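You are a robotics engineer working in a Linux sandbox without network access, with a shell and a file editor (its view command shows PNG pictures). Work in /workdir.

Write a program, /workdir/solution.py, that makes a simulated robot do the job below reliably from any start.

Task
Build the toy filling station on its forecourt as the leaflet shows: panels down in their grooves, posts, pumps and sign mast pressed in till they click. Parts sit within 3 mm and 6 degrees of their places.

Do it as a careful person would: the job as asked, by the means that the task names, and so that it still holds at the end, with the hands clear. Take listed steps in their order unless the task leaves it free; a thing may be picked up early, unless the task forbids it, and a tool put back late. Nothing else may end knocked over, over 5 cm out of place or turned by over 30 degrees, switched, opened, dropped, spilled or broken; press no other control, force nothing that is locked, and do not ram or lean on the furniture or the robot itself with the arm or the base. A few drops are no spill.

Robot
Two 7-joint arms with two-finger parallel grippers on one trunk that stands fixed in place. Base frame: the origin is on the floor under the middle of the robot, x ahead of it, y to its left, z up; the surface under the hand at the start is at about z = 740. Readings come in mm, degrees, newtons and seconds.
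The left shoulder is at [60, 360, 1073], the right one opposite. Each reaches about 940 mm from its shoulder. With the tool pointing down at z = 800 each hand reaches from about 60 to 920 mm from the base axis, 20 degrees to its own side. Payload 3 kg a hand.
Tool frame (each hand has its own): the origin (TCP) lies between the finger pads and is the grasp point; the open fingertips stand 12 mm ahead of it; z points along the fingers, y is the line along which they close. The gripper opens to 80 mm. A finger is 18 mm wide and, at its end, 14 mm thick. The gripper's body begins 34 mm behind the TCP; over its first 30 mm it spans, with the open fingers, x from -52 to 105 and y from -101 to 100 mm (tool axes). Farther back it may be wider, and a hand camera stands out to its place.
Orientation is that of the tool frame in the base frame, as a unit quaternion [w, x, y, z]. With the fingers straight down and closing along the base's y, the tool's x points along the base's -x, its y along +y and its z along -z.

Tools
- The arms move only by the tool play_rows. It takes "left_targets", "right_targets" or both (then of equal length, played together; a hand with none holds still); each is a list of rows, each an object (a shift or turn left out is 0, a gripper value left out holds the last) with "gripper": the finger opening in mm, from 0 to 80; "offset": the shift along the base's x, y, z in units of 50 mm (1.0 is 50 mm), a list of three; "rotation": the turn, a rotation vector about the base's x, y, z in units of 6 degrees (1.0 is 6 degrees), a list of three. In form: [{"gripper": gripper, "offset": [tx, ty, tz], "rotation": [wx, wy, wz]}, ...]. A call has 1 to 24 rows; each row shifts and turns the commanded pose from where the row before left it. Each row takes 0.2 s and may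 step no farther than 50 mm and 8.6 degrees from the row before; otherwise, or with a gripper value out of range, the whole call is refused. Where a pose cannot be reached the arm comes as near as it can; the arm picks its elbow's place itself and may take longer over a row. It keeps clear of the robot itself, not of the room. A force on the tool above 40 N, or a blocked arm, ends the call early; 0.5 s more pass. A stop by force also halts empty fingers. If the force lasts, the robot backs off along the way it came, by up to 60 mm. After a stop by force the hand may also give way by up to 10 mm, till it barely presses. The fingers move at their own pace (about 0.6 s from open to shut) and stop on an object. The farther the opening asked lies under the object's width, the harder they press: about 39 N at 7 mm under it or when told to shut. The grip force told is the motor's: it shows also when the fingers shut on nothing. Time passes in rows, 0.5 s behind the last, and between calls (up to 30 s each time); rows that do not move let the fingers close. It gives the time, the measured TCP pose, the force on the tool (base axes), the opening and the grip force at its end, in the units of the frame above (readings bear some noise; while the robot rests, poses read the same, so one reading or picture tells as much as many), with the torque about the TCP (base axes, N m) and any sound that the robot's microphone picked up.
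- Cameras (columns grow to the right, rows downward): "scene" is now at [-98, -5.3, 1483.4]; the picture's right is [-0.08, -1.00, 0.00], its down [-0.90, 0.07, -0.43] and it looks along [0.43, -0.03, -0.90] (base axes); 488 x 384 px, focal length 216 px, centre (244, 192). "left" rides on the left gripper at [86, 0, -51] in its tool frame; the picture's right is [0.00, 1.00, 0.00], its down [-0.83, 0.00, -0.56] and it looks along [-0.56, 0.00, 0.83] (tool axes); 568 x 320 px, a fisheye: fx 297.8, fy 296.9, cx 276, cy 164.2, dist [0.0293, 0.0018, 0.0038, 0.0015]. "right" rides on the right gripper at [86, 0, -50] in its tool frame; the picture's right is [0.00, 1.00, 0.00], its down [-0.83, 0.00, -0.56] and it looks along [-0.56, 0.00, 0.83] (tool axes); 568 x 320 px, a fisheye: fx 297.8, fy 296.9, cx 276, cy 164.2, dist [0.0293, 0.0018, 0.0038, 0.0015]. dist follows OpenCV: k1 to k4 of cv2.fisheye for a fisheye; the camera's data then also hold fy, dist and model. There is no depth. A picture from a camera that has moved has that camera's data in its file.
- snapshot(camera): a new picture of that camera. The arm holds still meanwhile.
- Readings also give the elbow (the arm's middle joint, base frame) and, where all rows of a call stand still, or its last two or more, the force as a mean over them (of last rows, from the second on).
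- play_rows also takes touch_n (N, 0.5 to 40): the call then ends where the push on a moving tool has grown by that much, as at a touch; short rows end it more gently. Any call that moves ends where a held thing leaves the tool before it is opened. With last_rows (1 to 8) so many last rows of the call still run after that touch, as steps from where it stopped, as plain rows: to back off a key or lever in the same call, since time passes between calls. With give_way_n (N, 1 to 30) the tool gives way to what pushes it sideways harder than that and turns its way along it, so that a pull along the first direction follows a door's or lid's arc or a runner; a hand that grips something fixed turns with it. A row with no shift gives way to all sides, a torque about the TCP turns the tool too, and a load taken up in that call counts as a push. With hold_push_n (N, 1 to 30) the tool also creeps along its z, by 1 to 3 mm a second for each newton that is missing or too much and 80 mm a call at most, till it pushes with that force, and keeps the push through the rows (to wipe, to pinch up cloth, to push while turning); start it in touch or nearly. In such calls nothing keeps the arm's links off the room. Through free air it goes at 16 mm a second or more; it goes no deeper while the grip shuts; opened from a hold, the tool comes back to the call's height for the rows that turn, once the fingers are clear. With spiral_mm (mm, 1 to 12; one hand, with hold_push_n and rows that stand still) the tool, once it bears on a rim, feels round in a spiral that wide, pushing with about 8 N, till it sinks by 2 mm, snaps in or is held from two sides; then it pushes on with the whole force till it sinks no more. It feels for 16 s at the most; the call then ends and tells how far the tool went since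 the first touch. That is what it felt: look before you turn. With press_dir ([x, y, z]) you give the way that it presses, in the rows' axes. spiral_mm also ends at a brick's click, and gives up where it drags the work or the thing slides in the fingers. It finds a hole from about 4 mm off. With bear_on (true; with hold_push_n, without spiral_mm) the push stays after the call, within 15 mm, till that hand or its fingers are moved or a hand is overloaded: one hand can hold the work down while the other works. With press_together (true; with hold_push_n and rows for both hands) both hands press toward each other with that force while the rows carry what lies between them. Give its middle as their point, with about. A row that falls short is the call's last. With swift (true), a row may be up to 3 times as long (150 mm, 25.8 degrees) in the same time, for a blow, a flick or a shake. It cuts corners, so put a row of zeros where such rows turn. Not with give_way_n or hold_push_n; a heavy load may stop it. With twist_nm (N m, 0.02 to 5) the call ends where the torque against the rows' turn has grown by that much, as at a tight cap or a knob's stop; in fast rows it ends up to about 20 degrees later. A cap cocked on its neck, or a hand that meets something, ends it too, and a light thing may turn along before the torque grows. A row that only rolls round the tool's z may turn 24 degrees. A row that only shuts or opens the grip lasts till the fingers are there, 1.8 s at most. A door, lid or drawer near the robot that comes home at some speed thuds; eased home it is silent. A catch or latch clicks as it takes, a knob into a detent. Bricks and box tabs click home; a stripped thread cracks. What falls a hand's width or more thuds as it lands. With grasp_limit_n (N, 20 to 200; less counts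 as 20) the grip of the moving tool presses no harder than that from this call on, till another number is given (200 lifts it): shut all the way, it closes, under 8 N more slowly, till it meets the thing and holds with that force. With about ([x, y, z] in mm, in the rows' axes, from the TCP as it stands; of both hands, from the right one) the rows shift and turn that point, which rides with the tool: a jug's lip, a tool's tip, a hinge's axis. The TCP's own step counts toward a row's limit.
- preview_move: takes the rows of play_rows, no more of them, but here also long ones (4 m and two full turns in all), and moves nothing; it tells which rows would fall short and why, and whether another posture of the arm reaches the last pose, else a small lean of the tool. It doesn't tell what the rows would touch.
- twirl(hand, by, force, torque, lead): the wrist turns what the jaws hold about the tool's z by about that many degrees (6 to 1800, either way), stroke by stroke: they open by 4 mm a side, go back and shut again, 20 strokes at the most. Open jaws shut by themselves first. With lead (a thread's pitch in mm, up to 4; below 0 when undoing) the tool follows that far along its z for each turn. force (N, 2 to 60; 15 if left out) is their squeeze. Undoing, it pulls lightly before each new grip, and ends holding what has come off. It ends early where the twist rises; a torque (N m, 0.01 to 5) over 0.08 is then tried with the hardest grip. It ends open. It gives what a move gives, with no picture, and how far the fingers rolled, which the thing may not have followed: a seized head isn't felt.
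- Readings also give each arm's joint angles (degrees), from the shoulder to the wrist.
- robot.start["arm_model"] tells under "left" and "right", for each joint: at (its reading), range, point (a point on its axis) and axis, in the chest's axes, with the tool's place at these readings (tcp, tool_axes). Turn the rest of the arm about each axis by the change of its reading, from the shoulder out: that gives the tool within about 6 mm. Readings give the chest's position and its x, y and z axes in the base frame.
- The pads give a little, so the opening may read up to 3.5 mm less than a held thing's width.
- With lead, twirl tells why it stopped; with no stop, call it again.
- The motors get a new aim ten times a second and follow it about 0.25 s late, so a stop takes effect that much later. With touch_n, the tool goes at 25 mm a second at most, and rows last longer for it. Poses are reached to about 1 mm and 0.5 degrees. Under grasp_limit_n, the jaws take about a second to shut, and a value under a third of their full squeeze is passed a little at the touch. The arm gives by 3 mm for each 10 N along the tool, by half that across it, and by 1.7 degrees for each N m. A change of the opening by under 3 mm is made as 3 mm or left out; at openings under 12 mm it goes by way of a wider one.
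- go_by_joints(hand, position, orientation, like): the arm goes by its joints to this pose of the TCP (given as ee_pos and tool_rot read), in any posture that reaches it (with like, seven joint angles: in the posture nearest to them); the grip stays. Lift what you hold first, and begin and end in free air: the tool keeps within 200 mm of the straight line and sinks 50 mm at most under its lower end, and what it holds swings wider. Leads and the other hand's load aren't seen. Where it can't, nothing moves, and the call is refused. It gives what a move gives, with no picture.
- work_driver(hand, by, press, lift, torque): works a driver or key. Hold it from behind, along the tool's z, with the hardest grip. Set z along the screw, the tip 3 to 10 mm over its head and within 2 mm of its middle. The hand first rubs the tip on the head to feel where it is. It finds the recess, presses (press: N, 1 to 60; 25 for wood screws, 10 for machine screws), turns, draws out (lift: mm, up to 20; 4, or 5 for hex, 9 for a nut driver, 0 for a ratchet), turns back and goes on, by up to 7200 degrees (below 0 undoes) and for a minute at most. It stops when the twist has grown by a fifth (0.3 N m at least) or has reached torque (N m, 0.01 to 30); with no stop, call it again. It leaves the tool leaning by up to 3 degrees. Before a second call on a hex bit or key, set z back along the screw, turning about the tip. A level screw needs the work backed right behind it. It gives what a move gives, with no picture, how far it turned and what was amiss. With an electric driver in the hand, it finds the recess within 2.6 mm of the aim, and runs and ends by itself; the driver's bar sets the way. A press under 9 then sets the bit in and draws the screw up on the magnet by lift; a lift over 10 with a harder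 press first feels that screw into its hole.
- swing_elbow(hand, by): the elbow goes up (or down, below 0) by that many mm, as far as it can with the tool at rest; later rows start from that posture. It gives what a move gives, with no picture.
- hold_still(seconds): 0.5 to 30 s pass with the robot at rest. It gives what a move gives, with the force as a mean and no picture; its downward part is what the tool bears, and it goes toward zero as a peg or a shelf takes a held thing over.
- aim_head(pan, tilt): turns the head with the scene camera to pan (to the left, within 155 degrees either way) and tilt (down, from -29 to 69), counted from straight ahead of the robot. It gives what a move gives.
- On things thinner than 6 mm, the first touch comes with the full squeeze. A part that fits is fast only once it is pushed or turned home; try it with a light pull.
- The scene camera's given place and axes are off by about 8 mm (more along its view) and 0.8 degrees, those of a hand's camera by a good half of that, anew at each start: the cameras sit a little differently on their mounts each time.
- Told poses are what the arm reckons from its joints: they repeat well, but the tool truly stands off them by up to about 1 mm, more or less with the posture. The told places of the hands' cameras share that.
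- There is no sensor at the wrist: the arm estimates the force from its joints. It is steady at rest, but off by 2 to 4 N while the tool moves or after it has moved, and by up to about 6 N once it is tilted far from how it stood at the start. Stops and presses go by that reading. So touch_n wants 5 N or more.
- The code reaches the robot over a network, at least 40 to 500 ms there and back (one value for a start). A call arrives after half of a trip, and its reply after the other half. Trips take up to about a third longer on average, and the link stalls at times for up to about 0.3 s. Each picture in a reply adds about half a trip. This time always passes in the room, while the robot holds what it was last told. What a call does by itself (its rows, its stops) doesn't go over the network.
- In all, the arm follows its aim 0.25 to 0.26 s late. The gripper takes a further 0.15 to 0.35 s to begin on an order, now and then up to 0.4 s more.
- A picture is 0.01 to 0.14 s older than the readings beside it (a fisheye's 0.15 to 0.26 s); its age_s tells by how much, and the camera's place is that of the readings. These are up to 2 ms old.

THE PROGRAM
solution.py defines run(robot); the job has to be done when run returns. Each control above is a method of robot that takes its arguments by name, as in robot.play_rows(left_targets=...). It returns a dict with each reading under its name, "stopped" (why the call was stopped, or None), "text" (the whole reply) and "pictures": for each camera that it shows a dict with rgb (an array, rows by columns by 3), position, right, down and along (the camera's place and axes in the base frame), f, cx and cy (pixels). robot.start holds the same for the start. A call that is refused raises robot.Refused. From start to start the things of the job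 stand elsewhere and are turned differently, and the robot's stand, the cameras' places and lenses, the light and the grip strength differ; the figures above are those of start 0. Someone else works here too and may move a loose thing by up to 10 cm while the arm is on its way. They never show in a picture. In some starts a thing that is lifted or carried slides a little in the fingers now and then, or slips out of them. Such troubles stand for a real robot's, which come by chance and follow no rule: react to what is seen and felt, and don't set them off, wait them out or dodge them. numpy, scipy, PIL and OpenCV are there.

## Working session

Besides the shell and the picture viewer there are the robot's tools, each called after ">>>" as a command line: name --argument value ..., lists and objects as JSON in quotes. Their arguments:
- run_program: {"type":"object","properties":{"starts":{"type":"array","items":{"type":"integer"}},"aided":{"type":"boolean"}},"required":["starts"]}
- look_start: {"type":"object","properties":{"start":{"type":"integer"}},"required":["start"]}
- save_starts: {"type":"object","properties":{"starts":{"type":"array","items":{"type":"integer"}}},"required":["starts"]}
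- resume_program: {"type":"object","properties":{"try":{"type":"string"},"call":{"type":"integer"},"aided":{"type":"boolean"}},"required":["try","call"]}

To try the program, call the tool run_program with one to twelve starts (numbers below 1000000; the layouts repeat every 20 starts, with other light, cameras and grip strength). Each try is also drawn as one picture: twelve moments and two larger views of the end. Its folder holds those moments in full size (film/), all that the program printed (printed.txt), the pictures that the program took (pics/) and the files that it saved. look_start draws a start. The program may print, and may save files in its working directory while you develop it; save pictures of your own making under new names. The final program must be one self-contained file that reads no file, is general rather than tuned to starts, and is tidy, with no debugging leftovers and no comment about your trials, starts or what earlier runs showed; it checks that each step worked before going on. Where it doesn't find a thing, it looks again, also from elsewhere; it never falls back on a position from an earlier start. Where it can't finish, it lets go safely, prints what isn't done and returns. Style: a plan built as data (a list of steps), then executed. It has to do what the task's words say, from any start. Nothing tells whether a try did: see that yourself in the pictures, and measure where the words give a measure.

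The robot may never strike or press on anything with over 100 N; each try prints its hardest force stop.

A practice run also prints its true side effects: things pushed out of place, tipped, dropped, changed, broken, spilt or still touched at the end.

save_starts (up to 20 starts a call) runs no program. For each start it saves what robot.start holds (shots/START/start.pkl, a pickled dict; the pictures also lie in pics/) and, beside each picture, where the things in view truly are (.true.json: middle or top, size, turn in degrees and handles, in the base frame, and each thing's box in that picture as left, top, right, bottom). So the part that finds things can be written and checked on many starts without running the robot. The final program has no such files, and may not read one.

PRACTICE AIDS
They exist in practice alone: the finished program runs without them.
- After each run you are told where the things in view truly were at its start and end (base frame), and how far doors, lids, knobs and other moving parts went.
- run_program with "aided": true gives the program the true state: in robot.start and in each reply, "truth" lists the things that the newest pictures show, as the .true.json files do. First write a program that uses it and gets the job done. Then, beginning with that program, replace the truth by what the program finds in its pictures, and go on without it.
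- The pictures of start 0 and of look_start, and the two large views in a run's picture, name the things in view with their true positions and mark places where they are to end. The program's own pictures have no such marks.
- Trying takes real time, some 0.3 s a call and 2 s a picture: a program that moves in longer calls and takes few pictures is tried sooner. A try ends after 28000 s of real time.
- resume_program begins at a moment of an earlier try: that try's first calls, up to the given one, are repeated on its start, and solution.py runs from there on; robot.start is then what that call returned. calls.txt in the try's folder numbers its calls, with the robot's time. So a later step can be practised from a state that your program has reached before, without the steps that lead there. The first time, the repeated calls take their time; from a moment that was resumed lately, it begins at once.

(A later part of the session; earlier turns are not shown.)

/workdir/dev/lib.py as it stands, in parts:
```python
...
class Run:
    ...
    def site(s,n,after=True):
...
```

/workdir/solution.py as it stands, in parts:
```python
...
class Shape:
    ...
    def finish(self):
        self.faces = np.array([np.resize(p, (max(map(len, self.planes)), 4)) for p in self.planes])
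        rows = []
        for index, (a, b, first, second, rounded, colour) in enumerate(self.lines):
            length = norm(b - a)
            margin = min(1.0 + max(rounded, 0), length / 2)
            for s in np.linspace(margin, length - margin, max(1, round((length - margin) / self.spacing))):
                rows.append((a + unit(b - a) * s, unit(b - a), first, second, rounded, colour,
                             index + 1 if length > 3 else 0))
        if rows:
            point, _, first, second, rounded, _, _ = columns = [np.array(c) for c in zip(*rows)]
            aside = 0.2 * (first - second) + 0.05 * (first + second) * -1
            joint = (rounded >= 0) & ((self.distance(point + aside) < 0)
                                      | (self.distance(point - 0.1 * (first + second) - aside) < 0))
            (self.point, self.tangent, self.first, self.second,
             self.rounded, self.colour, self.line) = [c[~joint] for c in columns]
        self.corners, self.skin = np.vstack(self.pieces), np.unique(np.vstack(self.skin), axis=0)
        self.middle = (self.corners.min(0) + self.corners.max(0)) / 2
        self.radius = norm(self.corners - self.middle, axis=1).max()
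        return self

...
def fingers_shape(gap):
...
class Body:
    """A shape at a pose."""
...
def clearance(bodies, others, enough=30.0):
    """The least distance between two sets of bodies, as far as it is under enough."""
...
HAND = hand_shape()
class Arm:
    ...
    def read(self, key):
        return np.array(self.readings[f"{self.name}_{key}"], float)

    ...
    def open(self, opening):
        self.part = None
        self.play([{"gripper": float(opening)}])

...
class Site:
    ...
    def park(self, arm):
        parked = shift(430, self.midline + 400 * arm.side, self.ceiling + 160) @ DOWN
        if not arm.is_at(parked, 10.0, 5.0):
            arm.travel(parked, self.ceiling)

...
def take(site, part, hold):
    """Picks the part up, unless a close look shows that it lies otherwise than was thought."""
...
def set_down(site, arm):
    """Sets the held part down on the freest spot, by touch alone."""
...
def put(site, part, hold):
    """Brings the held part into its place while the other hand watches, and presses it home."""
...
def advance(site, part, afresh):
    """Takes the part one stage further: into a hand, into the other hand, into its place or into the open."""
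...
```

```bash
cd /workdir && sed -n 860,1300p solution.py
```

```text
        self.part = self.grip = None

    def read(self, key):
        return np.array(self.readings[f"{self.name}_{key}"], float)

    @property
    def tool(self):
        return pose(self.read("ee_pos"), Rotation.from_quat(np.roll(self.read("tool_rot"), -1)).as_matrix())

    @property
    def gap(self):
        return float(self.read("finger_gap"))

    def bodies(self, tool):
        """The hand, the fingers and what they hold, with the tool at this pose."""
        held = [Body(self.part.shape, tool @ inv(self.grip.pose))] if self.part else []
        return [Body(HAND, tool), Body(fingers_shape(round(self.gap)), tool), *held]

    def has_room(self, at):
        """Tells whether the held part can lie at this pose without reaching into the hand."""
        return clearance([Body(self.part.shape, at)], [Body(HAND, self.tool)], 1.0) > 0

    def is_at(self, target, distance=3.0, angle=2.0):
        return all(np.less(apart(self.tool, target), (distance, angle)))

    def take_in(self, reply):
        """Notes a reply's readings and whether the part is still held. Gives why the call stopped."""
        self.readings.update(reply)
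        heard = str(reply.get("heard"))
        self.readings["clicks"] += heard.count("snap") - heard.count("pop")
        if self.part:
            self.part.pose = self.tool @ inv(self.grip.pose)
            if self.gap < max(self.grip.width - 4.5, 1.0):
                part, self.part = self.part, None
                part.lose()
                raise Trouble("it slipped out of the fingers")
        return reply["stopped"]

    def play(self, rows, **options):
        for first in range(0, len(rows), 24):
            stopped = self.take_in(self.robot.play_rows(**{f"{self.name}_targets": rows[first:first + 24]}, **options))
            if stopped:
                return stopped
        return None

    def rows(self, way, pace, turning):
        rows = []
        for start, end in zip([self.tool, *way], way):
            distance, angle = apart(start, end)
            count = int(max(distance / pace, angle / turning)) + 1
            rows += count * [{"offset": ((end - start)[:3, 3] / count / 50).tolist(),
                              "rotation": (rotvec(end @ inv(start)) / count / 6).tolist()}]
        return rows

    def would_reach(self, way):
        reply = self.robot.preview_move(**{f"{self.name}_targets": self.rows(way, np.inf, np.inf)})
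        return "fall short" not in reply["text"]

    def follow(self, way, pace=45.0, rest=0, opening=None, **options):
        """Moves through the poses, at pace mm a row, and then stands still for rest rows."""
        rows = self.rows(way, pace, 8.0) + rest * [{}]
        if opening is not None:
            rows[0] = {**rows[0], "gripper": float(opening)}
        return self.play(rows, **options)

    def push(self, *shifts, pace=2.0, **options):
        """Shifts the arm's aim by these vectors in turn, whatever holds the tool back."""
        counts = [int(norm(way) / pace) + 1 for way in shifts]
        return self.play([{"offset": (np.asarray(way) / count / 50).tolist()}
                          for way, count in zip(shifts, counts) for _ in range(count)], **options)

    def home_in(self, point, spot):
        """Brings a point of the held part right over a spot.

        The arm does not follow very small steps, so each correction goes by way of a larger one.
        """
        aside = np.array([2.0, 2.0, 0.0])
        for _ in range(10):
            miss = (spot - apply(self.part.pose, point)) * (1, 1, 0)
            if norm(miss) < 0.27:
                break
            self.push(aside, 0.6 * miss - aside, pace=5.0)

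    def open(self, opening):
        self.part = None
        self.play([{"gripper": float(opening)}])

    def shut_on(self, part, grip):
        self.play([{"gripper": 0.0}])
        self.play([{}])
        if not max(grip.width - 4.5, 1.0) <= self.gap <= grip.width + 2.5:
            return False
        self.part, self.grip = part, grip
        return True

    def look(self):
        view = View(self.robot.snapshot(camera=self.name)["pictures"][self.name], self.mount)
        view.tool = view.told @ inv(self.camera)
        view.screens = [Body(fingers_shape(round(self.gap)), view.tool)]
        return view

    def facing(self, spot, distance, yaw, tilt):
        """The tool's pose at which the camera has the spot in the middle of its picture."""
        tool = turn("z", yaw) @ turn("y", tilt) @ DOWN
        camera = tool @ self.camera
        return shift(*(spot - distance * camera[:3, 2] - camera[:3, 3])) @ tool

    def raised(self, tool, ceiling):
        """The pose, lifted if need be till the hand and its load are above the ceiling."""
        return shift(z=max(ceiling - min(b.corners[:, 2].min() for b in self.bodies(tool)), 0)) @ tool

    def travel(self, target, ceiling, opening=None):
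        """Goes to a pose: up till all is above the ceiling, across, and down."""
        (posture,), (cost,) = self.chain.solve([target])
        if cost == np.inf:
            raise Trouble(f"the {self.name} arm can't reach there")
        if not self.is_at(target, 15.0, 10.0):
            start, angles, shares = self.tool, self.read("joint angles"), np.linspace(0, 1, 7)
            turns = self.chain.forward(angles + np.outer(shares[1:-1], posture - angles))[0]
            way = [self.raised(pose(between(start, target, share)[:3, 3], T[:3, :3]), ceiling)
                   for share, T in zip(shares, [start, *turns, target])]
            costs = self.chain.track([start, *way, target], angles)
            easy = costs[-1] < cost + 1.5 and max(costs) < max(costs[0], cost) + 2.5
            if not easy:
                self.follow([self.raised(start, ceiling + 50)])
            if easy or not self.go_by_joints(self.raised(target, ceiling + 50), posture):
                self.follow([way[0], *way])
            if self.readings["stopped"]:
                raise Trouble(f"the {self.name} arm was stopped on its way")
        if self.follow([target], pace=20.0, rest=2, opening=opening) or not self.is_at(target):
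            raise Trouble(f"the {self.name} arm did not get there")

    def press(self, force):
        """Presses down till it clicks or the force is reached, and eases off. Tells whether it clicked."""
        start, aim, clicks = self.tool[2, 3], 0.0, self.readings["clicks"]
        for step in (min(force / 2, 7.0), *[2.0] * 6):
            aim -= step
            if self.push((0, 0, -step)):
                break
            if self.readings["clicks"] > clicks or self.read("ft_force")[2] > force - 2.5:
                break
        if not self.readings["stopped"]:
            self.push((0, 0, self.tool[2, 3] - start - aim - 0.5))
        return self.readings["clicks"] > clicks

    def go_by_joints(self, target, posture):
        """Tells whether the robot took the order."""
        orientation = np.roll(Rotation.from_matrix(target[:3, :3]).as_quat(), 1)
        with contextlib.suppress(self.robot.Refused):
            self.take_in(self.robot.go_by_joints(hand=self.name, position=target[:3, 3].tolist(),
                                                 orientation=orientation.tolist(), like=posture.tolist()))
            return True
        return False


# ---------------------------------------------------------------- knowing where things are

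class Site:
    """The kit on the table as far as it is known, and the means to learn more."""

    SURE, LIKELY = 0.62, 0.45
    SEARCH = [(290, 40), (290, -120), (30, -140), (-250, -10), (0, 50), (470, -40), (-250, -170), (-440, -20),
              (260, 190), (-200, 190), (170, -260), (-60, -280), (450, -220), (450, 160)]

    def __init__(self, robot, parts):
        self.robot, self.parts = robot, parts
        self.readings = readings = dict(robot.start, clicks=0)
        self.left, self.right = self.arms = [Arm(name, robot, readings) for name in ("left", "right")]
        self.court, self.holders, self.ground, self.backdrop = (
            Body(shape(), None) for shape in (forecourt_shape, holders_shape, ground_shape, backdrop_shape))
        self.ceiling, self.midline = 870.0, 0.0
        self.sides, self.failed = itertools.cycle((-35, -85, 15)), []

    def other(self, arm):
        return self.right if arm is self.left else self.left

    def holder(self, part):
        return next((arm for arm in self.arms if arm.part is part), None)

    def resting(self, but=None):
        """The parts that are known to lie or stand somewhere."""
        return [p for p in self.parts if p.pose is not None and p is not but and not self.holder(p)]

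    def things(self, but=None):
        return [self.court, self.holders, *self.resting(but)]

    def park(self, arm):
        parked = shift(430, self.midline + 400 * arm.side, self.ceiling + 160) @ DOWN
        if not arm.is_at(parked, 10.0, 5.0):
            arm.travel(parked, self.ceiling)

    def go(self, arm, target, opening=None):
        """Sends one arm to a pose, with the other out of its way."""
        self.park(self.other(arm))
        arm.travel(target, self.ceiling, opening)

    def peer(self, arm, spot, distance, yaw=0.0, tilt=30.0):
        """Takes a picture of a spot, from as near to the wished side as the arm reaches."""
        wished, stands, costs = arm.facing(spot, distance, yaw, tilt) @ arm.camera, [], []
        for more_yaw, more_tilt in itertools.product(range(-60, 61, 20), range(-50, 41, 10)):
            stands.append(arm.raised(arm.facing(spot, distance, yaw + more_yaw, tilt + more_tilt), self.ceiling))
            aside = np.degrees(norm((stands[-1] @ arm.camera - wished)[:3, 2]))
            near = clearance(arm.bodies(stands[-1]), [self.backdrop], 10.0)
            costs.append(aside / 25 + abs(more_yaw) / 80 + (10 - near) / 5)
        self.go(arm, stands[np.argmin(arm.chain.solve(stands)[1] + costs)], None if arm.part else 80)
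        return arm.look()

    def find_forecourt(self):
        """Finds the forecourt with the head's camera, then with a hand's."""
        for arm in self.arms:
            self.park(arm)
        for pan, tilt in ((0, 55), (20, 45), (-20, 45)):
            self.robot.aim_head(pan=pan, tilt=tilt)
            alike, at = rough_forecourt(View(self.robot.snapshot(camera="scene")["pictures"]["scene"]), 755.0)
            if alike < 0.25:
                continue
            self.backdrop.pose = at
            view = self.peer(self.left, at[:3, 3], 300)
            starts = [shift(x, y, 7) @ at for x, y in itertools.product(range(-48, 49, 12), repeat=2)]
            if best_fit([view], self.court, starts, (10, 10, 10, 1, 1, 3), (9, 5, 3)) > 0.5:
                return view
        raise Trouble("the forecourt was not found")

    def calibrate(self, arm):
        """Learns how a hand's camera sits on its mount, from pictures of the forecourt."""
        views = []
        freedoms = [Freedom([self.court], (8, 8, 8, 0.3, 0.3, 2)), Freedom(views, (4, 4, 5, 0.6, 0.6, 0.6))]
        for distance, yaw, tilt in ((240, 0, 30), (220, 0, -10), (220, 50, 5), (200, -20, 15), (220, -75, 15)):
            views.append(self.peer(arm, self.court.middle, distance, yaw * arm.side, tilt))
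            (share, _), = fit(views, [self.court], freedoms, (12, 7, 4, 2), self.things(self.court))
            arm.mount = twist(freedoms[1].shift)
        if share < 0.5:
            raise Trouble(f"the {arm.name} camera's pictures do not match the forecourt")
        arm.forecourt = self.court.pose

    def survey(self):
        self.find_forecourt()
        for arm in self.arms:
            self.settle_board()
            self.calibrate(arm)
        self.settle_board()
        self.search(self.parts)

    def settle_board(self):
        """Puts the board, and the parts in its holders, where the forecourt shows it to be."""
        level = shift(*self.court.pose[:3, 3]) @ turn("z", heading(self.court.pose))
        self.holders.pose = self.ground.pose = self.backdrop.pose = level
        self.ceiling, self.midline = level[2, 3] + 115, level[1, 3]
        self.right.chain.elbow_room = (self.midline - ELBOW_ROOM, np.inf)
        self.left.chain.elbow_room = (-np.inf, np.inf)
        for part in self.parts:
            if part.holder is not None:
                part.pose = level @ part.holder

    def refit_forecourt(self, arm, view):
        """Fits the forecourt, with what is built on it, to one picture."""
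        built = [p for p in self.parts if p.placed]
        for body in (*built, self.court):
            body.pose = arm.forecourt @ inv(self.court.pose) @ body.pose
        freedom = Freedom([self.court, *built], (1.5, 1.5, 0.7, 0.15, 0.15, 0.5), self.court.pose)
        others = [b for b in self.things() if b not in freedom.things] + [a.part for a in self.arms if a.part]
        return fit([view], freedom.things, [freedom], (6, 3, 2), others)[0][0]

    def look_twice(self, arm):
        """Pictures from both hands, each fitted to the forecourt, in the working arm's reckoning."""
        watcher = self.other(arm)
        arm.play([{}])
        own, other = arm.look(), watcher.look()
        other.screens += arm.bodies(own.tool)[:2]
        self.refit_forecourt(watcher, other)
        seen = self.court.pose
        self.refit_forecourt(arm, own)
        other.pose = self.court.pose @ inv(seen) @ other.pose
        return [own, other]

    def refit_held(self, arm, views, loose=0.7):
        """Fits a held part, which can have slid only along the pads. Tells whether it lay as was thought."""
        part, others, tool = arm.part, self.things(), arm.tool
        thought = tool @ inv(arm.grip.pose)
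        lengthwise = inv(arm.grip.pose)[:3, 2]
        turned = [(0, 0, angle) for angle in (-8, -4, 4, 8)]
        slid = [(*way * lengthwise[::2], angle) for way in (-21, -14, -7, 7, 14, 21) for angle in (-4, 0, 4)]
        skewed = itertools.product((-12, -6, 0, 6, 12), (-2, 6, 14, 22), (-24, -12, 0, 12, 24))
        share, best = -1.0, thought
        for slides, enough, sigma in (([(0, 0, 0)], 1.0, 2), (turned, 0.85, 2), (slid, 0.85, 2), (skewed, 0.55, 6)):
            starts = [tool @ shift(x, 0, z) @ turn("y", angle) @ inv(tool) @ thought for x, z, angle in slides]
            starts = [at for at in starts if share < enough and arm.has_room(at)]
            if starts:
                freedom = (sigma, loose, sigma, 0.3, sigma, 0.3)
                found = best_fit(views, part, starts, freedom, (7, 4, 3, 2), others, tool)
                share, best = (found, part.pose) if found > share + 0.04 else (share, best)
        part.pose = best
        if share < 0.35:
            part.pose = thought
            raise Trouble("it can't be made out in the fingers")
        arm.grip = Grip(inv(part.pose) @ tool, arm.grip.width)
        return part.is_near(part.pose, thought, 4, 4)

    def homes(self, part):
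        """The poses at which a part can stand: in its place and in its holder."""
        return [self.court.pose @ at for at in (part.place, part.holder) if at is not None]

    def refit_lying(self, part, views, starts):
        """Fits a part that lies or stands somewhere. Two views also show whether it is propped up."""
        others, tries = self.things(part), [(0.0, starts[0])]
        for part.pose in starts:
            at_home = any(part.is_near(part.pose, home, 12, 20) for home in self.homes(part))
            level, free = (4, 4, 0.5, 0.7, 0.7, 0.7 if at_home else 6), (4, 4, 4, 8, 8, 4)
            for sigma, doubt in ((level, 0.0), (free, 0.04))[:len(views)]:
                share = best_fit(views, part, [part.pose], sigma, (7, 4, 3, 2), others, shift(*part.middle))
                if at_home or abs(clearance([part], [*others, self.ground])) < 3.5:
                    tries.append((share - doubt, part.pose))
        share, part.pose = max(tries, key=lambda t: t[0])
        part.pose = shift(z=max(-clearance([part], [self.ground]), 0)) @ part.pose
        return share

    def note_place(self, part):
        """Counts a part as placed if it was seen to sit in its place."""
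        place = self.court.pose @ part.place
        part.placed = part.is_near(part.pose, place, 3, 4)
        if part.placed:
            part.pose = place

    def check_seat(self, part, views):
        """Looks for a part in its place."""
        place = self.court.pose @ part.place
        if best_fit(views, part, [place], (2, 2, 3, 2, 2, 2), (8, 5, 3, 2), self.things(part)) > self.LIKELY:
            self.note_place(part)
        else:
            part.pose = place
            part.lose()

    def notice(self, view, placed=False):
        """Checks the parts that wait their turn, or else the placed ones, against a picture."""
        for part in self.resting():
            if part.placed == placed and view.shows(part, self.things(part)):
                before = part.pose
                share = self.refit_lying(part, [view], [before])
                if share < 0.65:
                    nearby = [shift(x, y) @ before for x, y in rectangle(0, 0, 5, 5)]
                    share = self.refit_lying(part, [view], [part.pose, *nearby])
                astray = placed and not part.is_near(part.pose, before, 4, 6)
                if share < 0.5 or placed:
                    part.pose = before
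                if share < 0.35 or astray:
                    part.lose()

    def inspect(self, part, spot, radius, guess):
        """Looks round a spot from two sides, to learn where and how a part lies. Gives the agreement."""
        arm, place = self.arm_for(spot), self.court.pose @ part.place
        views = [self.peer(arm, spot, 190 + radius / 2, yaw * arm.side, tilt)
                 for yaw, tilt in ((20, 30), (next(self.sides), 0))]
        finders = [Finder(view, part, self.resting(part), self.ground) for view in views]
        starts = [guess, *(at for at in self.homes(part) if norm((at[:3, 3] - spot)[:2]) < radius)]
        for attitudes in (part.rests, part.attitudes):
            found = []
            for one, two in (finders, finders[::-1]):
                seen = one.sightings([near for near in one.spots() if norm((near - spot)[:2]) < radius], attitudes)
                found += [two.confirm(*sighting, one.view.pose[:3, 3]) for sighting in likeliest(part, seen, 25)]
            share = self.refit_lying(part, views, [*starts, *(at for _, at in likeliest(part, found, 6))])
            starts = [part.pose]
            if share > self.SURE or part.last is None:
                break
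        if share > self.LIKELY and part.is_near(part.pose, place, 10, 10):
            self.refit_forecourt(arm, views[0])
            self.note_place(part)
        return share

    def arm_for(self, spot):
        """The arm that looks at a spot: the one on its side, unless only the other is free."""
        side = (spot[1] - self.midline - 40) / 100
        return max(self.arms, key=lambda arm: arm.side * side - bool(arm.part))

    def follow_up(self, part, guess, radius, doubts):
        """Inspects a guess at a part's pose, and tells whether that settled it. If not, it joins the doubts."""
        spot = np.r_[apply(guess, part.shape.middle)[:2], self.ground.pose[2, 3] + 10]
        if len(doubts) < 6 and all(norm(spot - earlier) > 30 or radius < wide for _, _, earlier, wide in doubts):
            with contextlib.suppress(Trouble):
                share = self.inspect(part, spot, radius, guess)
                if share > self.SURE or part.placed:
                    return True
                doubts.append((share, part.pose, spot, radius))
                if radius > 45 and share > 0.2:
                    return self.follow_up(part, part.pose, 45, doubts)
        part.pose = None
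        return False

    def seek(self, part, view, doubts):
        """Looks for a part all over a picture, and more closely at what may be it."""
        finder = Finder(view, part, self.resting(part), self.ground)
        starts = likeliest(part, finder.sightings(finder.spots(), part.rests), 6)
        guesses = [(self.refit_lying(part, [view], [at]), part.pose) for _, at in starts]
        for share, part.pose in sorted(guesses, key=lambda guess: -guess[0])[:2]:
            if share > self.SURE and part.last is None and view.shows(part, []):
                return
            if share > self.LIKELY and self.follow_up(part, part.pose, 45, doubts):
                return
        part.pose = None

    def search(self, wanted):
        """Looks over the table till the wanted parts are found, first where they were lost."""
        doubts = {part: [] for part in wanted if part.pose is None}
        spots = [apply(self.ground.pose, (x, y, -SLAB)) for x, y in self.SEARCH]
        for part in doubts:
            if part.last is not None and not self.follow_up(part, part.last, 130, doubts[part]):
                spots.sort(key=lambda spot: norm(spot - part.last[:3, 3]))
        for spot in spots:
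            missing = [part for part in doubts if part.pose is None]
            with contextlib.suppress(Trouble):
                if missing:
                    view = self.peer(self.arm_for(spot), spot, 290)
                    self.notice(view)
                    for part in missing:
                        self.seek(part, view, doubts[part])
        for part in doubts:
            likely = [doubt for doubt in doubts[part] if doubt[0] > self.LIKELY]
            if part.pose is None and likely:
                part.pose = max(likely, key=lambda doubt: doubt[0])[1]
            part.last = None

    def review(self):
        """Looks the finished station over from both sides."""
        for arm in self.arms:
            view = self.peer(arm, self.court.middle, 280, -25 * arm.side)
            self.refit_forecourt(arm, view)
            self.notice(view, placed=True)


# ---------------------------------------------------------------- choosing grips

HOVER = 55.0
CLEARINGS = [(x, y) for x in (210, 260, 310, 360) for y in (-45, 0, 45)] + [(x, -138) for x in (-60, 0, 60)] \
    + [(-260, 40), (-340, 70), (-260, -45)]


class Hold:
    """An arm's grip on a part at some pose, with the cost of the posture and the grip."""

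    def __init__(self, arm, grip, at, cost=0.0):
        self.arm, self.grip, self.at, self.cost = arm, grip, at, cost
        self.tool = at @ grip.pose
```

```bash
cd /workdir && sed -n 1300,1745p solution.py
```

```text
        self.tool = at @ grip.pose
        self.crowding, self.opening = None, grip.opening


def holds(arm, grips, poses, failed=()):
    """The grips that the arm can reach from above, on a part at any of the poses."""
    found = [Hold(arm, g, at) for at in poses for g in grips if lean(at @ g.pose) < 42]
    if found:
        postures, before = arm.chain.solve([shift(z=20) @ h.tool @ shift(z=-HOVER) for h in found])
        for hold, cost in zip(found, (before + arm.chain.settle(np.array([h.tool for h in found]), postures)[1]) / 2):
            across = max(50 - arm.side * hold.tool[1, 3], 0)
            intruding = max(arm.side * (arm.forecourt - hold.tool)[1, 3] - 240, 0)
            hold.cost = cost + hold.grip.cost + norm((lean(hold.tool) / 20, across / 170, intruding / 15)) ** 2
    found = [hold for hold in found if hold.cost < 12]
    for hold, old in itertools.product(found, failed):
        distance, angle = apart(old.tool, hold.tool)
        hold.cost += (distance < 15) * (1 + (old.arm is arm and angle < 25))
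    return found


def crowding(site, part, hold):
    """The cost of how near the hand comes to things, on its way to the hold and away; inf if it hits."""
    if hold.crowding is not None:
        return hold.crowding
    hold.crowding, things = np.inf, site.things(part)
    itself = Body(part.shape, hold.at)
    near = [hold.tool @ shift(z=-back) for back in (0.5, 15, 35, HOVER)]
    stations = near + [shift(z=up) @ hold.tool for up in (12, 30)]
    for some in (stations[:1], stations):
        hands = [Body(HAND, tool) for tool in some]
        hand = min(clearance(hands, [*things, site.ground], 12.0), clearance(hands[:1], [itself], 12.0) + 3)
        if hand < 3:
            return np.inf
    fingers = []
    for spare, cost in ((14, 0.0), (7, 0.5)):
        opening = min(max(hold.grip.width + spare, 13), 80)
        wide = [Body(fingers_shape(round(opening)), tool) for tool in stations]
        shut = [Body(fingers_shape(round(hold.grip.width)), near[0])]
        least = min(clearance(wide + shut, things, 5.0), clearance(wide[:len(near)], [itself], 5.0) + 2)
        above = clearance(wide[:1], [site.ground], 2.7)
        if min(least, above) > 0.7:
            fingers.append((cost + 0.4 * (5 - min(least, 5)) + 0.7 * (2.7 - above), opening))
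    if fingers:
        cost, hold.opening = min(fingers)
        cost += 0.2 * (12 - hand) + 0.1 * (10 - clearance(hands, [site.backdrop], 10.0))
        eye = (shift(z=20) @ hold.tool @ hold.arm.camera)[:3, 3]
        seen = in_sight(apply(shift(z=PEG + 1) @ hold.at, part.shape.point[::4]), eye, things).mean()
        hold.crowding = cost + 6 * max(0.6 - seen, 0)
    return hold.crowding


def meeting(site, part, giver, taker):
    """The cost of passing the part from one hold to the other, and its pose for that."""
    pointing = {hold.arm: hold.grip.pose[:3, 2] for hold in (giver, taker)}
    if not -0.9 < pointing[site.left] @ pointing[site.right] < 0.6:
        return np.inf, None
    least = 15.0
    for one, two in ((giver, taker), (taker, giver)):
        fixed = [Body(HAND, one.grip.pose), Body(fingers_shape(round(one.grip.width)), one.grip.pose)]
        for back in (0, 25):
            tool = two.grip.pose @ shift(z=-back)
            moving = [Body(HAND, tool), Body(fingers_shape(round(two.grip.opening)), tool)]
            least = clearance(fixed, moving, least)
            if least < 4:
                return np.inf, None
    up, left = -unit(pointing[site.left] + pointing[site.right]), unit(pointing[site.right] - pointing[site.left])
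    upright = inv(pose(part.shape.middle, np.column_stack([np.cross(left, up), left, up])))
    poses, costs = [], []
    for (x, cost), swing, tilt in itertools.product(((170, 0.0), (60, 0.3)), (0, -30, 30), (0, -25, -45)):
        at = turn("z", swing) @ turn("y", tilt) @ upright
        at = shift(*apply(site.ground.pose, (x, -20, 0))[:2]) @ at
        lowest = min(Body(HAND, at @ hold.grip.pose).corners[:, 2].min() for hold in (giver, taker))
        poses.append(shift(z=site.ceiling - min(lowest, -part.shape.radius)) @ at)
        costs.append(cost)
    for hold in (giver, taker):
        costs = costs + hold.arm.chain.solve([at @ hold.grip.pose for at in poses])[1]
    return 3 + costs.min() + 0.15 * (15 - least), poses[costs.argmin()]


def ways_to_take(site, part, grips):
    """The holds on a part where it lies, or the one that a hand has on it."""
    holder = site.holder(part)
    if not holder:
        return [hold for arm in site.arms for hold in holds(arm, grips, [part.pose], site.failed)]
    hold = Hold(holder, holder.grip, part.pose)
    hold.crowding = 0.0
    return [hold]


def route(site, part):
    """The best way to get a part to its place, if there is one: the hold that takes it, the one
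    that puts it down, and its pose for a hand-over between them, or None where one hand does both."""
    goals = [site.court.pose @ part.place @ twin for twin in part.twins]
    holder, takes = site.holder(part), ways_to_take(site, part, part.grips)
    puts = [hold for arm in site.arms
            for hold in holds(arm, [arm.grip] if arm is holder else part.grips, goals, site.failed)]
    pairs = [(take.cost + put.cost, take, put) for take in takes for put in puts if take.arm is not put.arm]
    pairs = [(cost + 3, take, put) for cost, take, put in pairs]
    pairs += [(take.cost + put.cost + apart(take.tool, put.tool)[1] / 200, take, put)
              for take in takes for put in puts if take.arm is put.arm and take.grip is put.grip]
    least, best, meetings = np.inf, None, 0
    for cost, take, put in sorted(pairs, key=lambda pair: pair[0]):
        if cost >= least or (best and meetings > 60):
            break
        for hold in (take, put):
            cost += crowding(site, part, hold) if cost < least else 0
        at = None
        if cost < least and take.arm is not put.arm:
            extra, at = meeting(site, part, take, put)
            cost, meetings = cost + extra - 3, meetings + (at is not None)
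        if cost < least:
            least, best = cost, (take, put, at)
    return best


def tightness(site, part, at):
    """The cost of how little room there is round a part at this pose, for the fingers and for the hand."""
    there, things = Body(part.shape, at), site.things(part)
    corners = np.vstack([thing.corners for thing in things])
    tall = corners[corners[:, 2] > there.middle[2] + 35]
    beside = clearance([Body(part.shape, shift(z=4) @ at)], things, 25.0)
    return (25 - beside) / 6 + (120 - norm((tall - there.middle)[:, :2], axis=1).min(initial=120)) / 15


def free_holds(site, part, candidates):
    """The holds that hit nothing, easiest first."""
    return (hold for hold in sorted(candidates, key=lambda hold: hold.cost) if crowding(site, part, hold) < np.inf)


def detour(site, part):
    """A way to a spot with room all round, if there is one: the hold that takes the part and the one that lays it."""
    takes = itertools.islice(free_holds(site, part, ways_to_take(site, part, part.grips + part.pinches)), 6)
    take = min(takes, key=lambda hold: hold.cost + hold.crowding, default=None)
    if not take:
        return None
    attitudes = [rest @ twin for rest in part.rests for twin in part.twins if lean(rest @ twin @ take.grip.pose) < 42]
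    attitude = attitudes[0] if attitudes else pose(axes=(DOWN @ inv(take.grip.pose))[:3, :3])
    spots = [apply(site.ground.pose, (*spot, 0)) for spot in CLEARINGS]
    poses = [lay(part.shape, turn("z", yaw) @ attitude, spot, site.ground)
             for spot in spots if norm((spot - part.middle)[:2]) > 30 for yaw in range(0, 360, 30)]
    lays = [hold for hold in holds(take.arm, [take.grip], poses)
            if clearance([Body(part.shape, shift(z=7) @ hold.at)], site.things(part), 7.0) > 6]
    for hold in lays:
        hold.cost += tightness(site, part, hold.at) + norm((hold.tool - take.tool)[:3, 3]) / 200
    for hold in itertools.islice(free_holds(site, part, lays), 12):
        if any(free_holds(site, part, [h for arm in site.arms for h in holds(arm, part.grips, [hold.at])])):
            return take, hold
    return None


def dragging(site, part):
    """A way to draw a part into the open, if there is one: the hold of the shut fingertips on it, and the shift."""
    things, ways, tips = site.things(part), [], []
    snug, now = min(clearance([part], things), 0.5) - 0.7, tightness(site, part, part.pose)
    for yaw in range(0, 360, 15):
        for way in np.outer(range(10, 170, 10), turn("z", yaw)[:3, 0]):
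            there = Body(part.shape, shift(*way) @ part.pose)
            if clearance([there], things, 1.0) < snug or not on_board(there.middle, site.ground):
                break
            ways.append((tightness(site, part, there.pose) + norm(way) / 150, way))
    top, pieces = part.corners[:, 2].max(), [apply(part.pose, piece) for piece in part.shape.pieces]
    spots = sorted((p.mean(0) for p in pieces if p[:, 2].max() > top - 2.5), key=lambda p: norm(p - part.middle))
    for spot, yaw, (axis, angle) in itertools.product(
            spots[:2], range(0, 360, 20), (("x", 0), ("x", -20), ("x", 20), ("y", -25), ("y", 25))):
        tip = shift(*spot[:2], top + 1 + abs(angle) / 4) @ turn("z", yaw) @ turn(axis, angle) @ DOWN
        tips.append(Grip(inv(part.pose) @ tip @ shift(z=-12), 0.0))
    tips = list(itertools.islice(free_holds(site, part, ways_to_take(site, part, tips)), 25))
    for (cost, way), hold in itertools.product(sorted(ways, key=lambda way: way[0])[:40], tips):
        tools = [shift(*way * share) @ hold.tool for share in np.linspace(1, 0, 8)]
        if cost < now - 0.5 and all(clearance([Body(HAND, tool), Body(fingers_shape(0), tool)], things, 4.0) > 3
                              for tool in tools):
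            return hold, way
    return None


def in_the_way(site, part):
    """The nearest part that waits its turn and is tall enough to keep a hand off this one, if there is one."""
    near = {p: norm(p.middle - part.middle) for p in site.resting(part) if not p.placed}
    tall = [p for p in near if near[p] < 140 and p.corners[:, 2].max() > part.middle[2] + 35]
    return min(tall, key=near.get, default=None)


def inward(site, arm):
    """The free shift that brings a held part from the table's front edge further in."""
    room = max(-60 - apply(inv(site.ground.pose), arm.part.middle)[1], 0)
    free = np.zeros(3)
    for way in np.outer(np.arange(20, room, 20), site.ground.pose[:3, 1]):
        if clearance(arm.bodies(shift(*way) @ arm.tool), site.things(), 15.0) < 12:
            break
        free = way
    return free


def vantage(site, arm, travel):
    """A pose from which the other hand's camera shows the held part from the side, all the way down."""
    watcher, part, things = site.other(arm), arm.part, site.things()
    work = [body for z in (-travel, 0, HOVER - travel) for body in arm.bodies(shift(z=z) @ arm.tool)]
    points, spot = apply(part.pose, part.shape.point[::3]), part.middle - (0, 0, 25)
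    stands = [watcher.facing(spot, distance, -watcher.side * yaw, tilt)
              for distance in (240, 270, 300, 330) for yaw in range(30, 136, 15) for tilt in (-12, -26)]
    costs = watcher.chain.solve(stands)[1]
    for i, tool in enumerate(stands):
        eye = (tool @ watcher.camera)[:3, 3]
        seen = in_sight(points, eye, things + arm.bodies(arm.tool)[:2]).mean()
        costs[i] += 8 * (1 - seen) + 4 * (1 - abs(unit(eye - spot) @ arm.tool[:3, 1])) + norm(eye - spot) / 50
    for i in np.argsort(costs)[:np.isfinite(costs).sum()]:
        hand, nearer = watcher.bodies(stands[i]), stands[i] @ shift(z=8)
        if clearance(hand, [*things, site.backdrop]) > 15 and clearance(hand, work, 40.0) > 35 \
                and watcher.would_reach([nearer, shift(z=travel) @ nearer, shift(z=travel - HOVER) @ nearer]):
            return stands[i]
    raise Trouble("the other hand finds no place to watch from")


# ---------------------------------------------------------------- doing the steps

def take(site, part, hold):
    """Picks the part up, unless a close look shows that it lies otherwise than was thought."""
    arm = hold.arm
    site.go(arm, hold.tool @ shift(z=-HOVER), hold.opening)
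    site.notice(arm.look())
    if part.pose is None or not part.is_near(part.pose, hold.at, 5, 5):
        return
    fresh = Hold(arm, hold.grip, part.pose)
    if crowding(site, part, fresh) == np.inf:
        return
    arm.follow([fresh.tool @ shift(z=-25)], pace=8.0, opening=fresh.opening)
    if arm.follow([fresh.tool], pace=5.0, touch_n=12) or not arm.shut_on(part, hold.grip):
        arm.open(fresh.opening)
        arm.follow([fresh.tool @ shift(z=-HOVER)], pace=10.0)
        raise Trouble("the fingers did not get hold of it")
    arm.grip = Grip(centred(inv(fresh.at) @ arm.tool, hold.grip.pose), hold.grip.width)
    arm.push((0, 0, 20), pace=5.0)
    arm.push((0, 0, 30), pace=15.0)
    arm.push(inward(site, arm), pace=20.0)


def centred(grip, planned):
    """A grip as it is once the pads have squared the part between them."""
    off = inv(planned) @ grip
    return planned @ shift(off[0, 3], 0, off[2, 3]) @ turn("y", rotvec(off)[1])


def let_go(arm, opening):
    """Opens the fingers and draws them off the part."""
    arm.open(opening)
    arm.push(-20 * arm.tool[:3, 2], pace=5.0)
    arm.push((20 - HOVER) * arm.tool[:3, 2], pace=12.0)


def lay_aside(site, part, first, last):
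    """Lays the part down where a hand can take it afresh."""
    if not site.holder(part):
        take(site, part, first)
    if site.holder(part):
        arm = last.arm
        site.go(arm, shift(z=35) @ last.tool)
        arm.push((0, 0, -40), touch_n=7)
        let_go(arm, last.opening)
        part.lose()


def set_down(site, arm):
    """Sets the held part down on the freest spot, by touch alone."""
    part = arm.part
    tools = [arm.raised(site.ground.pose @ shift(*spot) @ turn("z", 90) @ DOWN, site.ceiling) for spot in CLEARINGS]
    room = np.array([clearance(arm.bodies(shift(z=-125) @ tool), site.things()) for tool in tools])
    site.go(arm, tools[np.argmin(arm.chain.solve(tools)[1] - room / 4)])
    arm.push((0, 0, -170), pace=5.0, touch_n=7)
    let_go(arm, arm.grip.opening)
    part.lose()


def drag(site, part, hold, way):
    """Draws a part along the ground with the shut fingertips on it."""
    arm = hold.arm
    site.go(arm, shift(z=HOVER) @ hold.tool, 0)
    arm.follow([shift(z=5) @ hold.tool], pace=12.0)
    arm.push((0, 0, -25), pace=1.5, touch_n=5)
    arm.push((0, 0, -1.5), way, pace=1.6)
    arm.push((0, 0, HOVER), pace=12.0)
    part.pose = shift(*way) @ part.pose
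    part.lose()


def pass_on(site, part, giver, taker, at):
    """Passes the held part to the other hand, unless a look shows that it has slid."""
    old, new = giver.arm, taker.arm
    site.go(old, at @ old.grip.pose)
    new.travel(at @ taker.grip.pose @ shift(z=-170), site.ceiling, taker.grip.opening)
    new.follow([part.pose @ taker.grip.pose @ shift(z=-45)], pace=20.0, rest=2)
    try:
        old.play([{}])
        view = new.look()
        view.screens += old.bodies(old.tool)[:2]
        if not site.refit_held(old, [view], loose=2.0):
            return
        seen = part.pose
        if new.follow([seen @ taker.grip.pose], pace=5.0, touch_n=10) or not new.shut_on(part, taker.grip):
            new.open(taker.grip.opening)
            raise Trouble("the other hand did not get hold of it")
        new.grip = Grip(centred(inv(seen) @ new.tool, taker.grip.pose), taker.grip.width)
        old.open(old.grip.opening)
    finally:
        empty = old if new.part else new
        empty.push(-30 * empty.tool[:3, 2], pace=10.0)
        empty.push(-100 * empty.tool[:3, 2], pace=25.0)
    new.play([{}])


def put(site, part, hold):
    """Brings the held part into its place while the other hand watches, and presses it home."""
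    arm, place = hold.arm, inv(site.court.pose) @ hold.at

    def above(height):
        return site.court.pose @ place @ shift(z=height) @ arm.grip.pose

    def height():
        return (inv(site.court.pose @ place) @ part.pose)[2, 3]

    site.go(arm, above(part.lead + 25))
    site.other(arm).travel(vantage(site, arm, part.lead + 25), site.ceiling, 80)
    for attempt in range(8):
        if not site.refit_held(arm, site.look_twice(arm)):
            return
        clicks = site.readings["clicks"]
        if not arm.follow([above(part.lead + 3)], pace=4.0, touch_n=10):
            arm.home_in((0, 0, part.nose), apply(site.court.pose @ place, (0, 0, part.nose)))
            arm.push((0, 0, part.lead - 5 - height()), touch_n=20)
            if height() > part.lead - 3 and part.clicks and attempt >= 1:
                arm.play([{}], hold_push_n=8, spiral_mm=2, press_dir=[0, 0, -1])
            if height() < part.lead - 3:
                arm.push((0, 0, 1.5 - height()), pace=4.0, touch_n=12)
        if site.readings["clicks"] > clicks:
            break
        if height() < 4:
            arm.press(32.0 if part.clicks else 6.0)
            break
        arm.push((0, 0, max(part.lead + 10 - height(), 10)), pace=4.0)
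    else:
        raise Trouble("it would not go into its place")
    let_go(arm, hold.opening)
    part.pose = site.court.pose @ place
    site.check_seat(part, site.look_twice(arm))
    if not part.placed:
        raise Trouble("it does not sit in its place")


def secure(site, near):
    """Presses posts, mast and pumps home again with the fingertips, if one was heard to pop out."""
    standing = [part for part in site.parts if part.placed and part.clicks]
    for part in sorted(standing, key=lambda part: norm(part.middle - near)):
        if site.readings["clicks"] >= len(standing):
            break
        tips = [Grip(shift(z=part.top + 14) @ turn("z", yaw) @ DOWN, 0.0) for yaw in range(0, 360, 30)]
        ways = [hold for arm in site.arms for hold in holds(arm, tips, [part.pose])
                if crowding(site, part, hold) < np.inf]
        if ways:
            hold = min(ways, key=lambda hold: hold.cost + hold.crowding)
            site.go(hold.arm, shift(z=10) @ hold.tool, 0)
            hold.arm.push((0, 0, -11))
            hold.arm.press(28.0)
            hold.arm.push((0, 0, 40), pace=15.0)
    if site.readings["clicks"] < len(standing):
        print("a click is missing, though the parts within reach were pressed again")
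    site.readings["clicks"] = len(standing)


def advance(site, part, afresh):
    """Takes the part one stage further: into a hand, into the other hand, into its place or into the open."""
    held, way = site.holder(part), None
    try:
        if not afresh and (way := route(site, part)):
            if not held:
                take(site, part, way[0])
            elif way[2] is not None:
                pass_on(site, part, *way)
            else:
                put(site, part, way[1])
        elif way := detour(site, part):
            lay_aside(site, part, *way)
        elif held:
            set_down(site, held)
        elif way := dragging(site, part):
            drag(site, part, *way)
        elif (other := in_the_way(site, part)) and (way := detour(site, other)):
            lay_aside(site, other, *way)
        else:
            raise Trouble("no way was found to move it")
    except Trouble:
        site.failed += [hold for hold in way or () if isinstance(hold, Hold)]
        raise


def do_step(site, part):
    """Gets one part into its place, taking up the work again after a mishap. Tells whether it is there."""
    setbacks = 0
    for _ in range(30):
        try:
            if not site.holder(part):
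                site.search([p for p in site.parts if p is part or p.last is not None])
            if part.placed:
                secure(site, part.middle)
                return True
            if part.pose is None or setbacks > 6:
                break
            moving = next((arm.part for arm in site.arms if arm.part), part)
            advance(site, moving, afresh=setbacks in (3, 5) or moving is not part)
            setbacks = 0
        except Trouble as trouble:
            print(f"{part.name}: {trouble}")
            setbacks += 1
            if part in site.resting() and not part.placed:
                part.lose()
    return False


def clear_away(site):
    """Lays down what a hand still holds and takes both hands clear."""
    for arm in site.arms:
        with contextlib.suppress(Trouble):
            if arm.part:
                advance(site, arm.part, afresh=True)
        with contextlib.suppress(Trouble):
            if arm.part:
                set_down(site, arm)
    for arm in site.arms:
        with contextlib.suppress(Trouble):
            site.park(arm)


def run(robot):
    plan = leaflet()
    site = Site(robot, plan)
    try:
        site.survey()
        for _ in range(3):
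            if not all(do_step(site, part) for part in plan):
                break
            site.review()
            if all(part.placed for part in plan):
                break
    except (Trouble, robot.Refused) as trouble:
        print(trouble)
    clear_away(site)
    undone = [part.name for part in plan if not part.placed]
    print("Not done: " + ", ".join(undone) if undone else "The filling station is built.")
```

```bash
cd /workdir && python - <<'EOF'
import re,glob
def sub(path, a, b):
    s=open(path).read(); assert s.count(a)==1,(path,a,s.count(a)); open(path,'w').write(s.replace(a,b))
f=lambda k: glob.glob(f'src/{k}*.py')[0]
sub(f('b_'), "0.2 * (first - second) + 0.05 * (first + second) * -1", "0.2 * (first - second) - 0.05 * (first + second)")
sub(f('h_'), """        if cost < now - 0.5 and all(clearance([Body(HAND, tool), Body(fingers_shape(0), tool)], things, 4.0) > 3
                              for tool in tools):
            return hold, way
""", """        hands = [Body(shape, tool) for tool in tools for shape in (HAND, fingers_shape(0))]
        if cost < now - 0.5 and all(clearance([body], things, 4.0) > 3 for body in hands):
            return hold, way
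""")
sub(f('h_'), """    pairs = [(take.cost + put.cost, take, put) for take in takes for put in puts if take.arm is not put.arm]
    pairs = [(cost + 3, take, put) for cost, take, put in pairs]
""", """    pairs = [(take.cost + put.cost + 3, take, put) for take in takes for put in puts if take.arm is not put.arm]
""")
sub(f('i_'), """    for arm in site.arms:
        with contextlib.suppress(Trouble):
            if arm.part:
                advance(site, arm.part, afresh=True)
        with contextlib.suppress(Trouble):
            if arm.part:
                set_down(site, arm)
    for arm in site.arms:
        with contextlib.suppress(Trouble):
            site.park(arm)
""", """    come_what_may = contextlib.suppress(Trouble, site.robot.Refused)
    for arm in site.arms:
        with come_what_may:
            if arm.part:
                advance(site, arm.part, afresh=True)
        with come_what_may:
            if arm.part:
                set_down(site, arm)
    for arm in site.arms:
        with come_what_may:
            site.park(arm)
""")
EOF
cat src/*.py > solution.py && python -c "import solution" && awk 'length>120' solution.py | wc -l && python -m pyflakes solution.py 2>&1 | head; grep -n "open(\|truth\|import os\|pickle" solution.py | grep -v "\.open(\|def open" ; cp solution.py final_025.py; md5sum solution.py
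```

```text
0
python3.13: No module named pyflakes
4af442d7b4440ae7b844c9032287fd7e  solution.py
```

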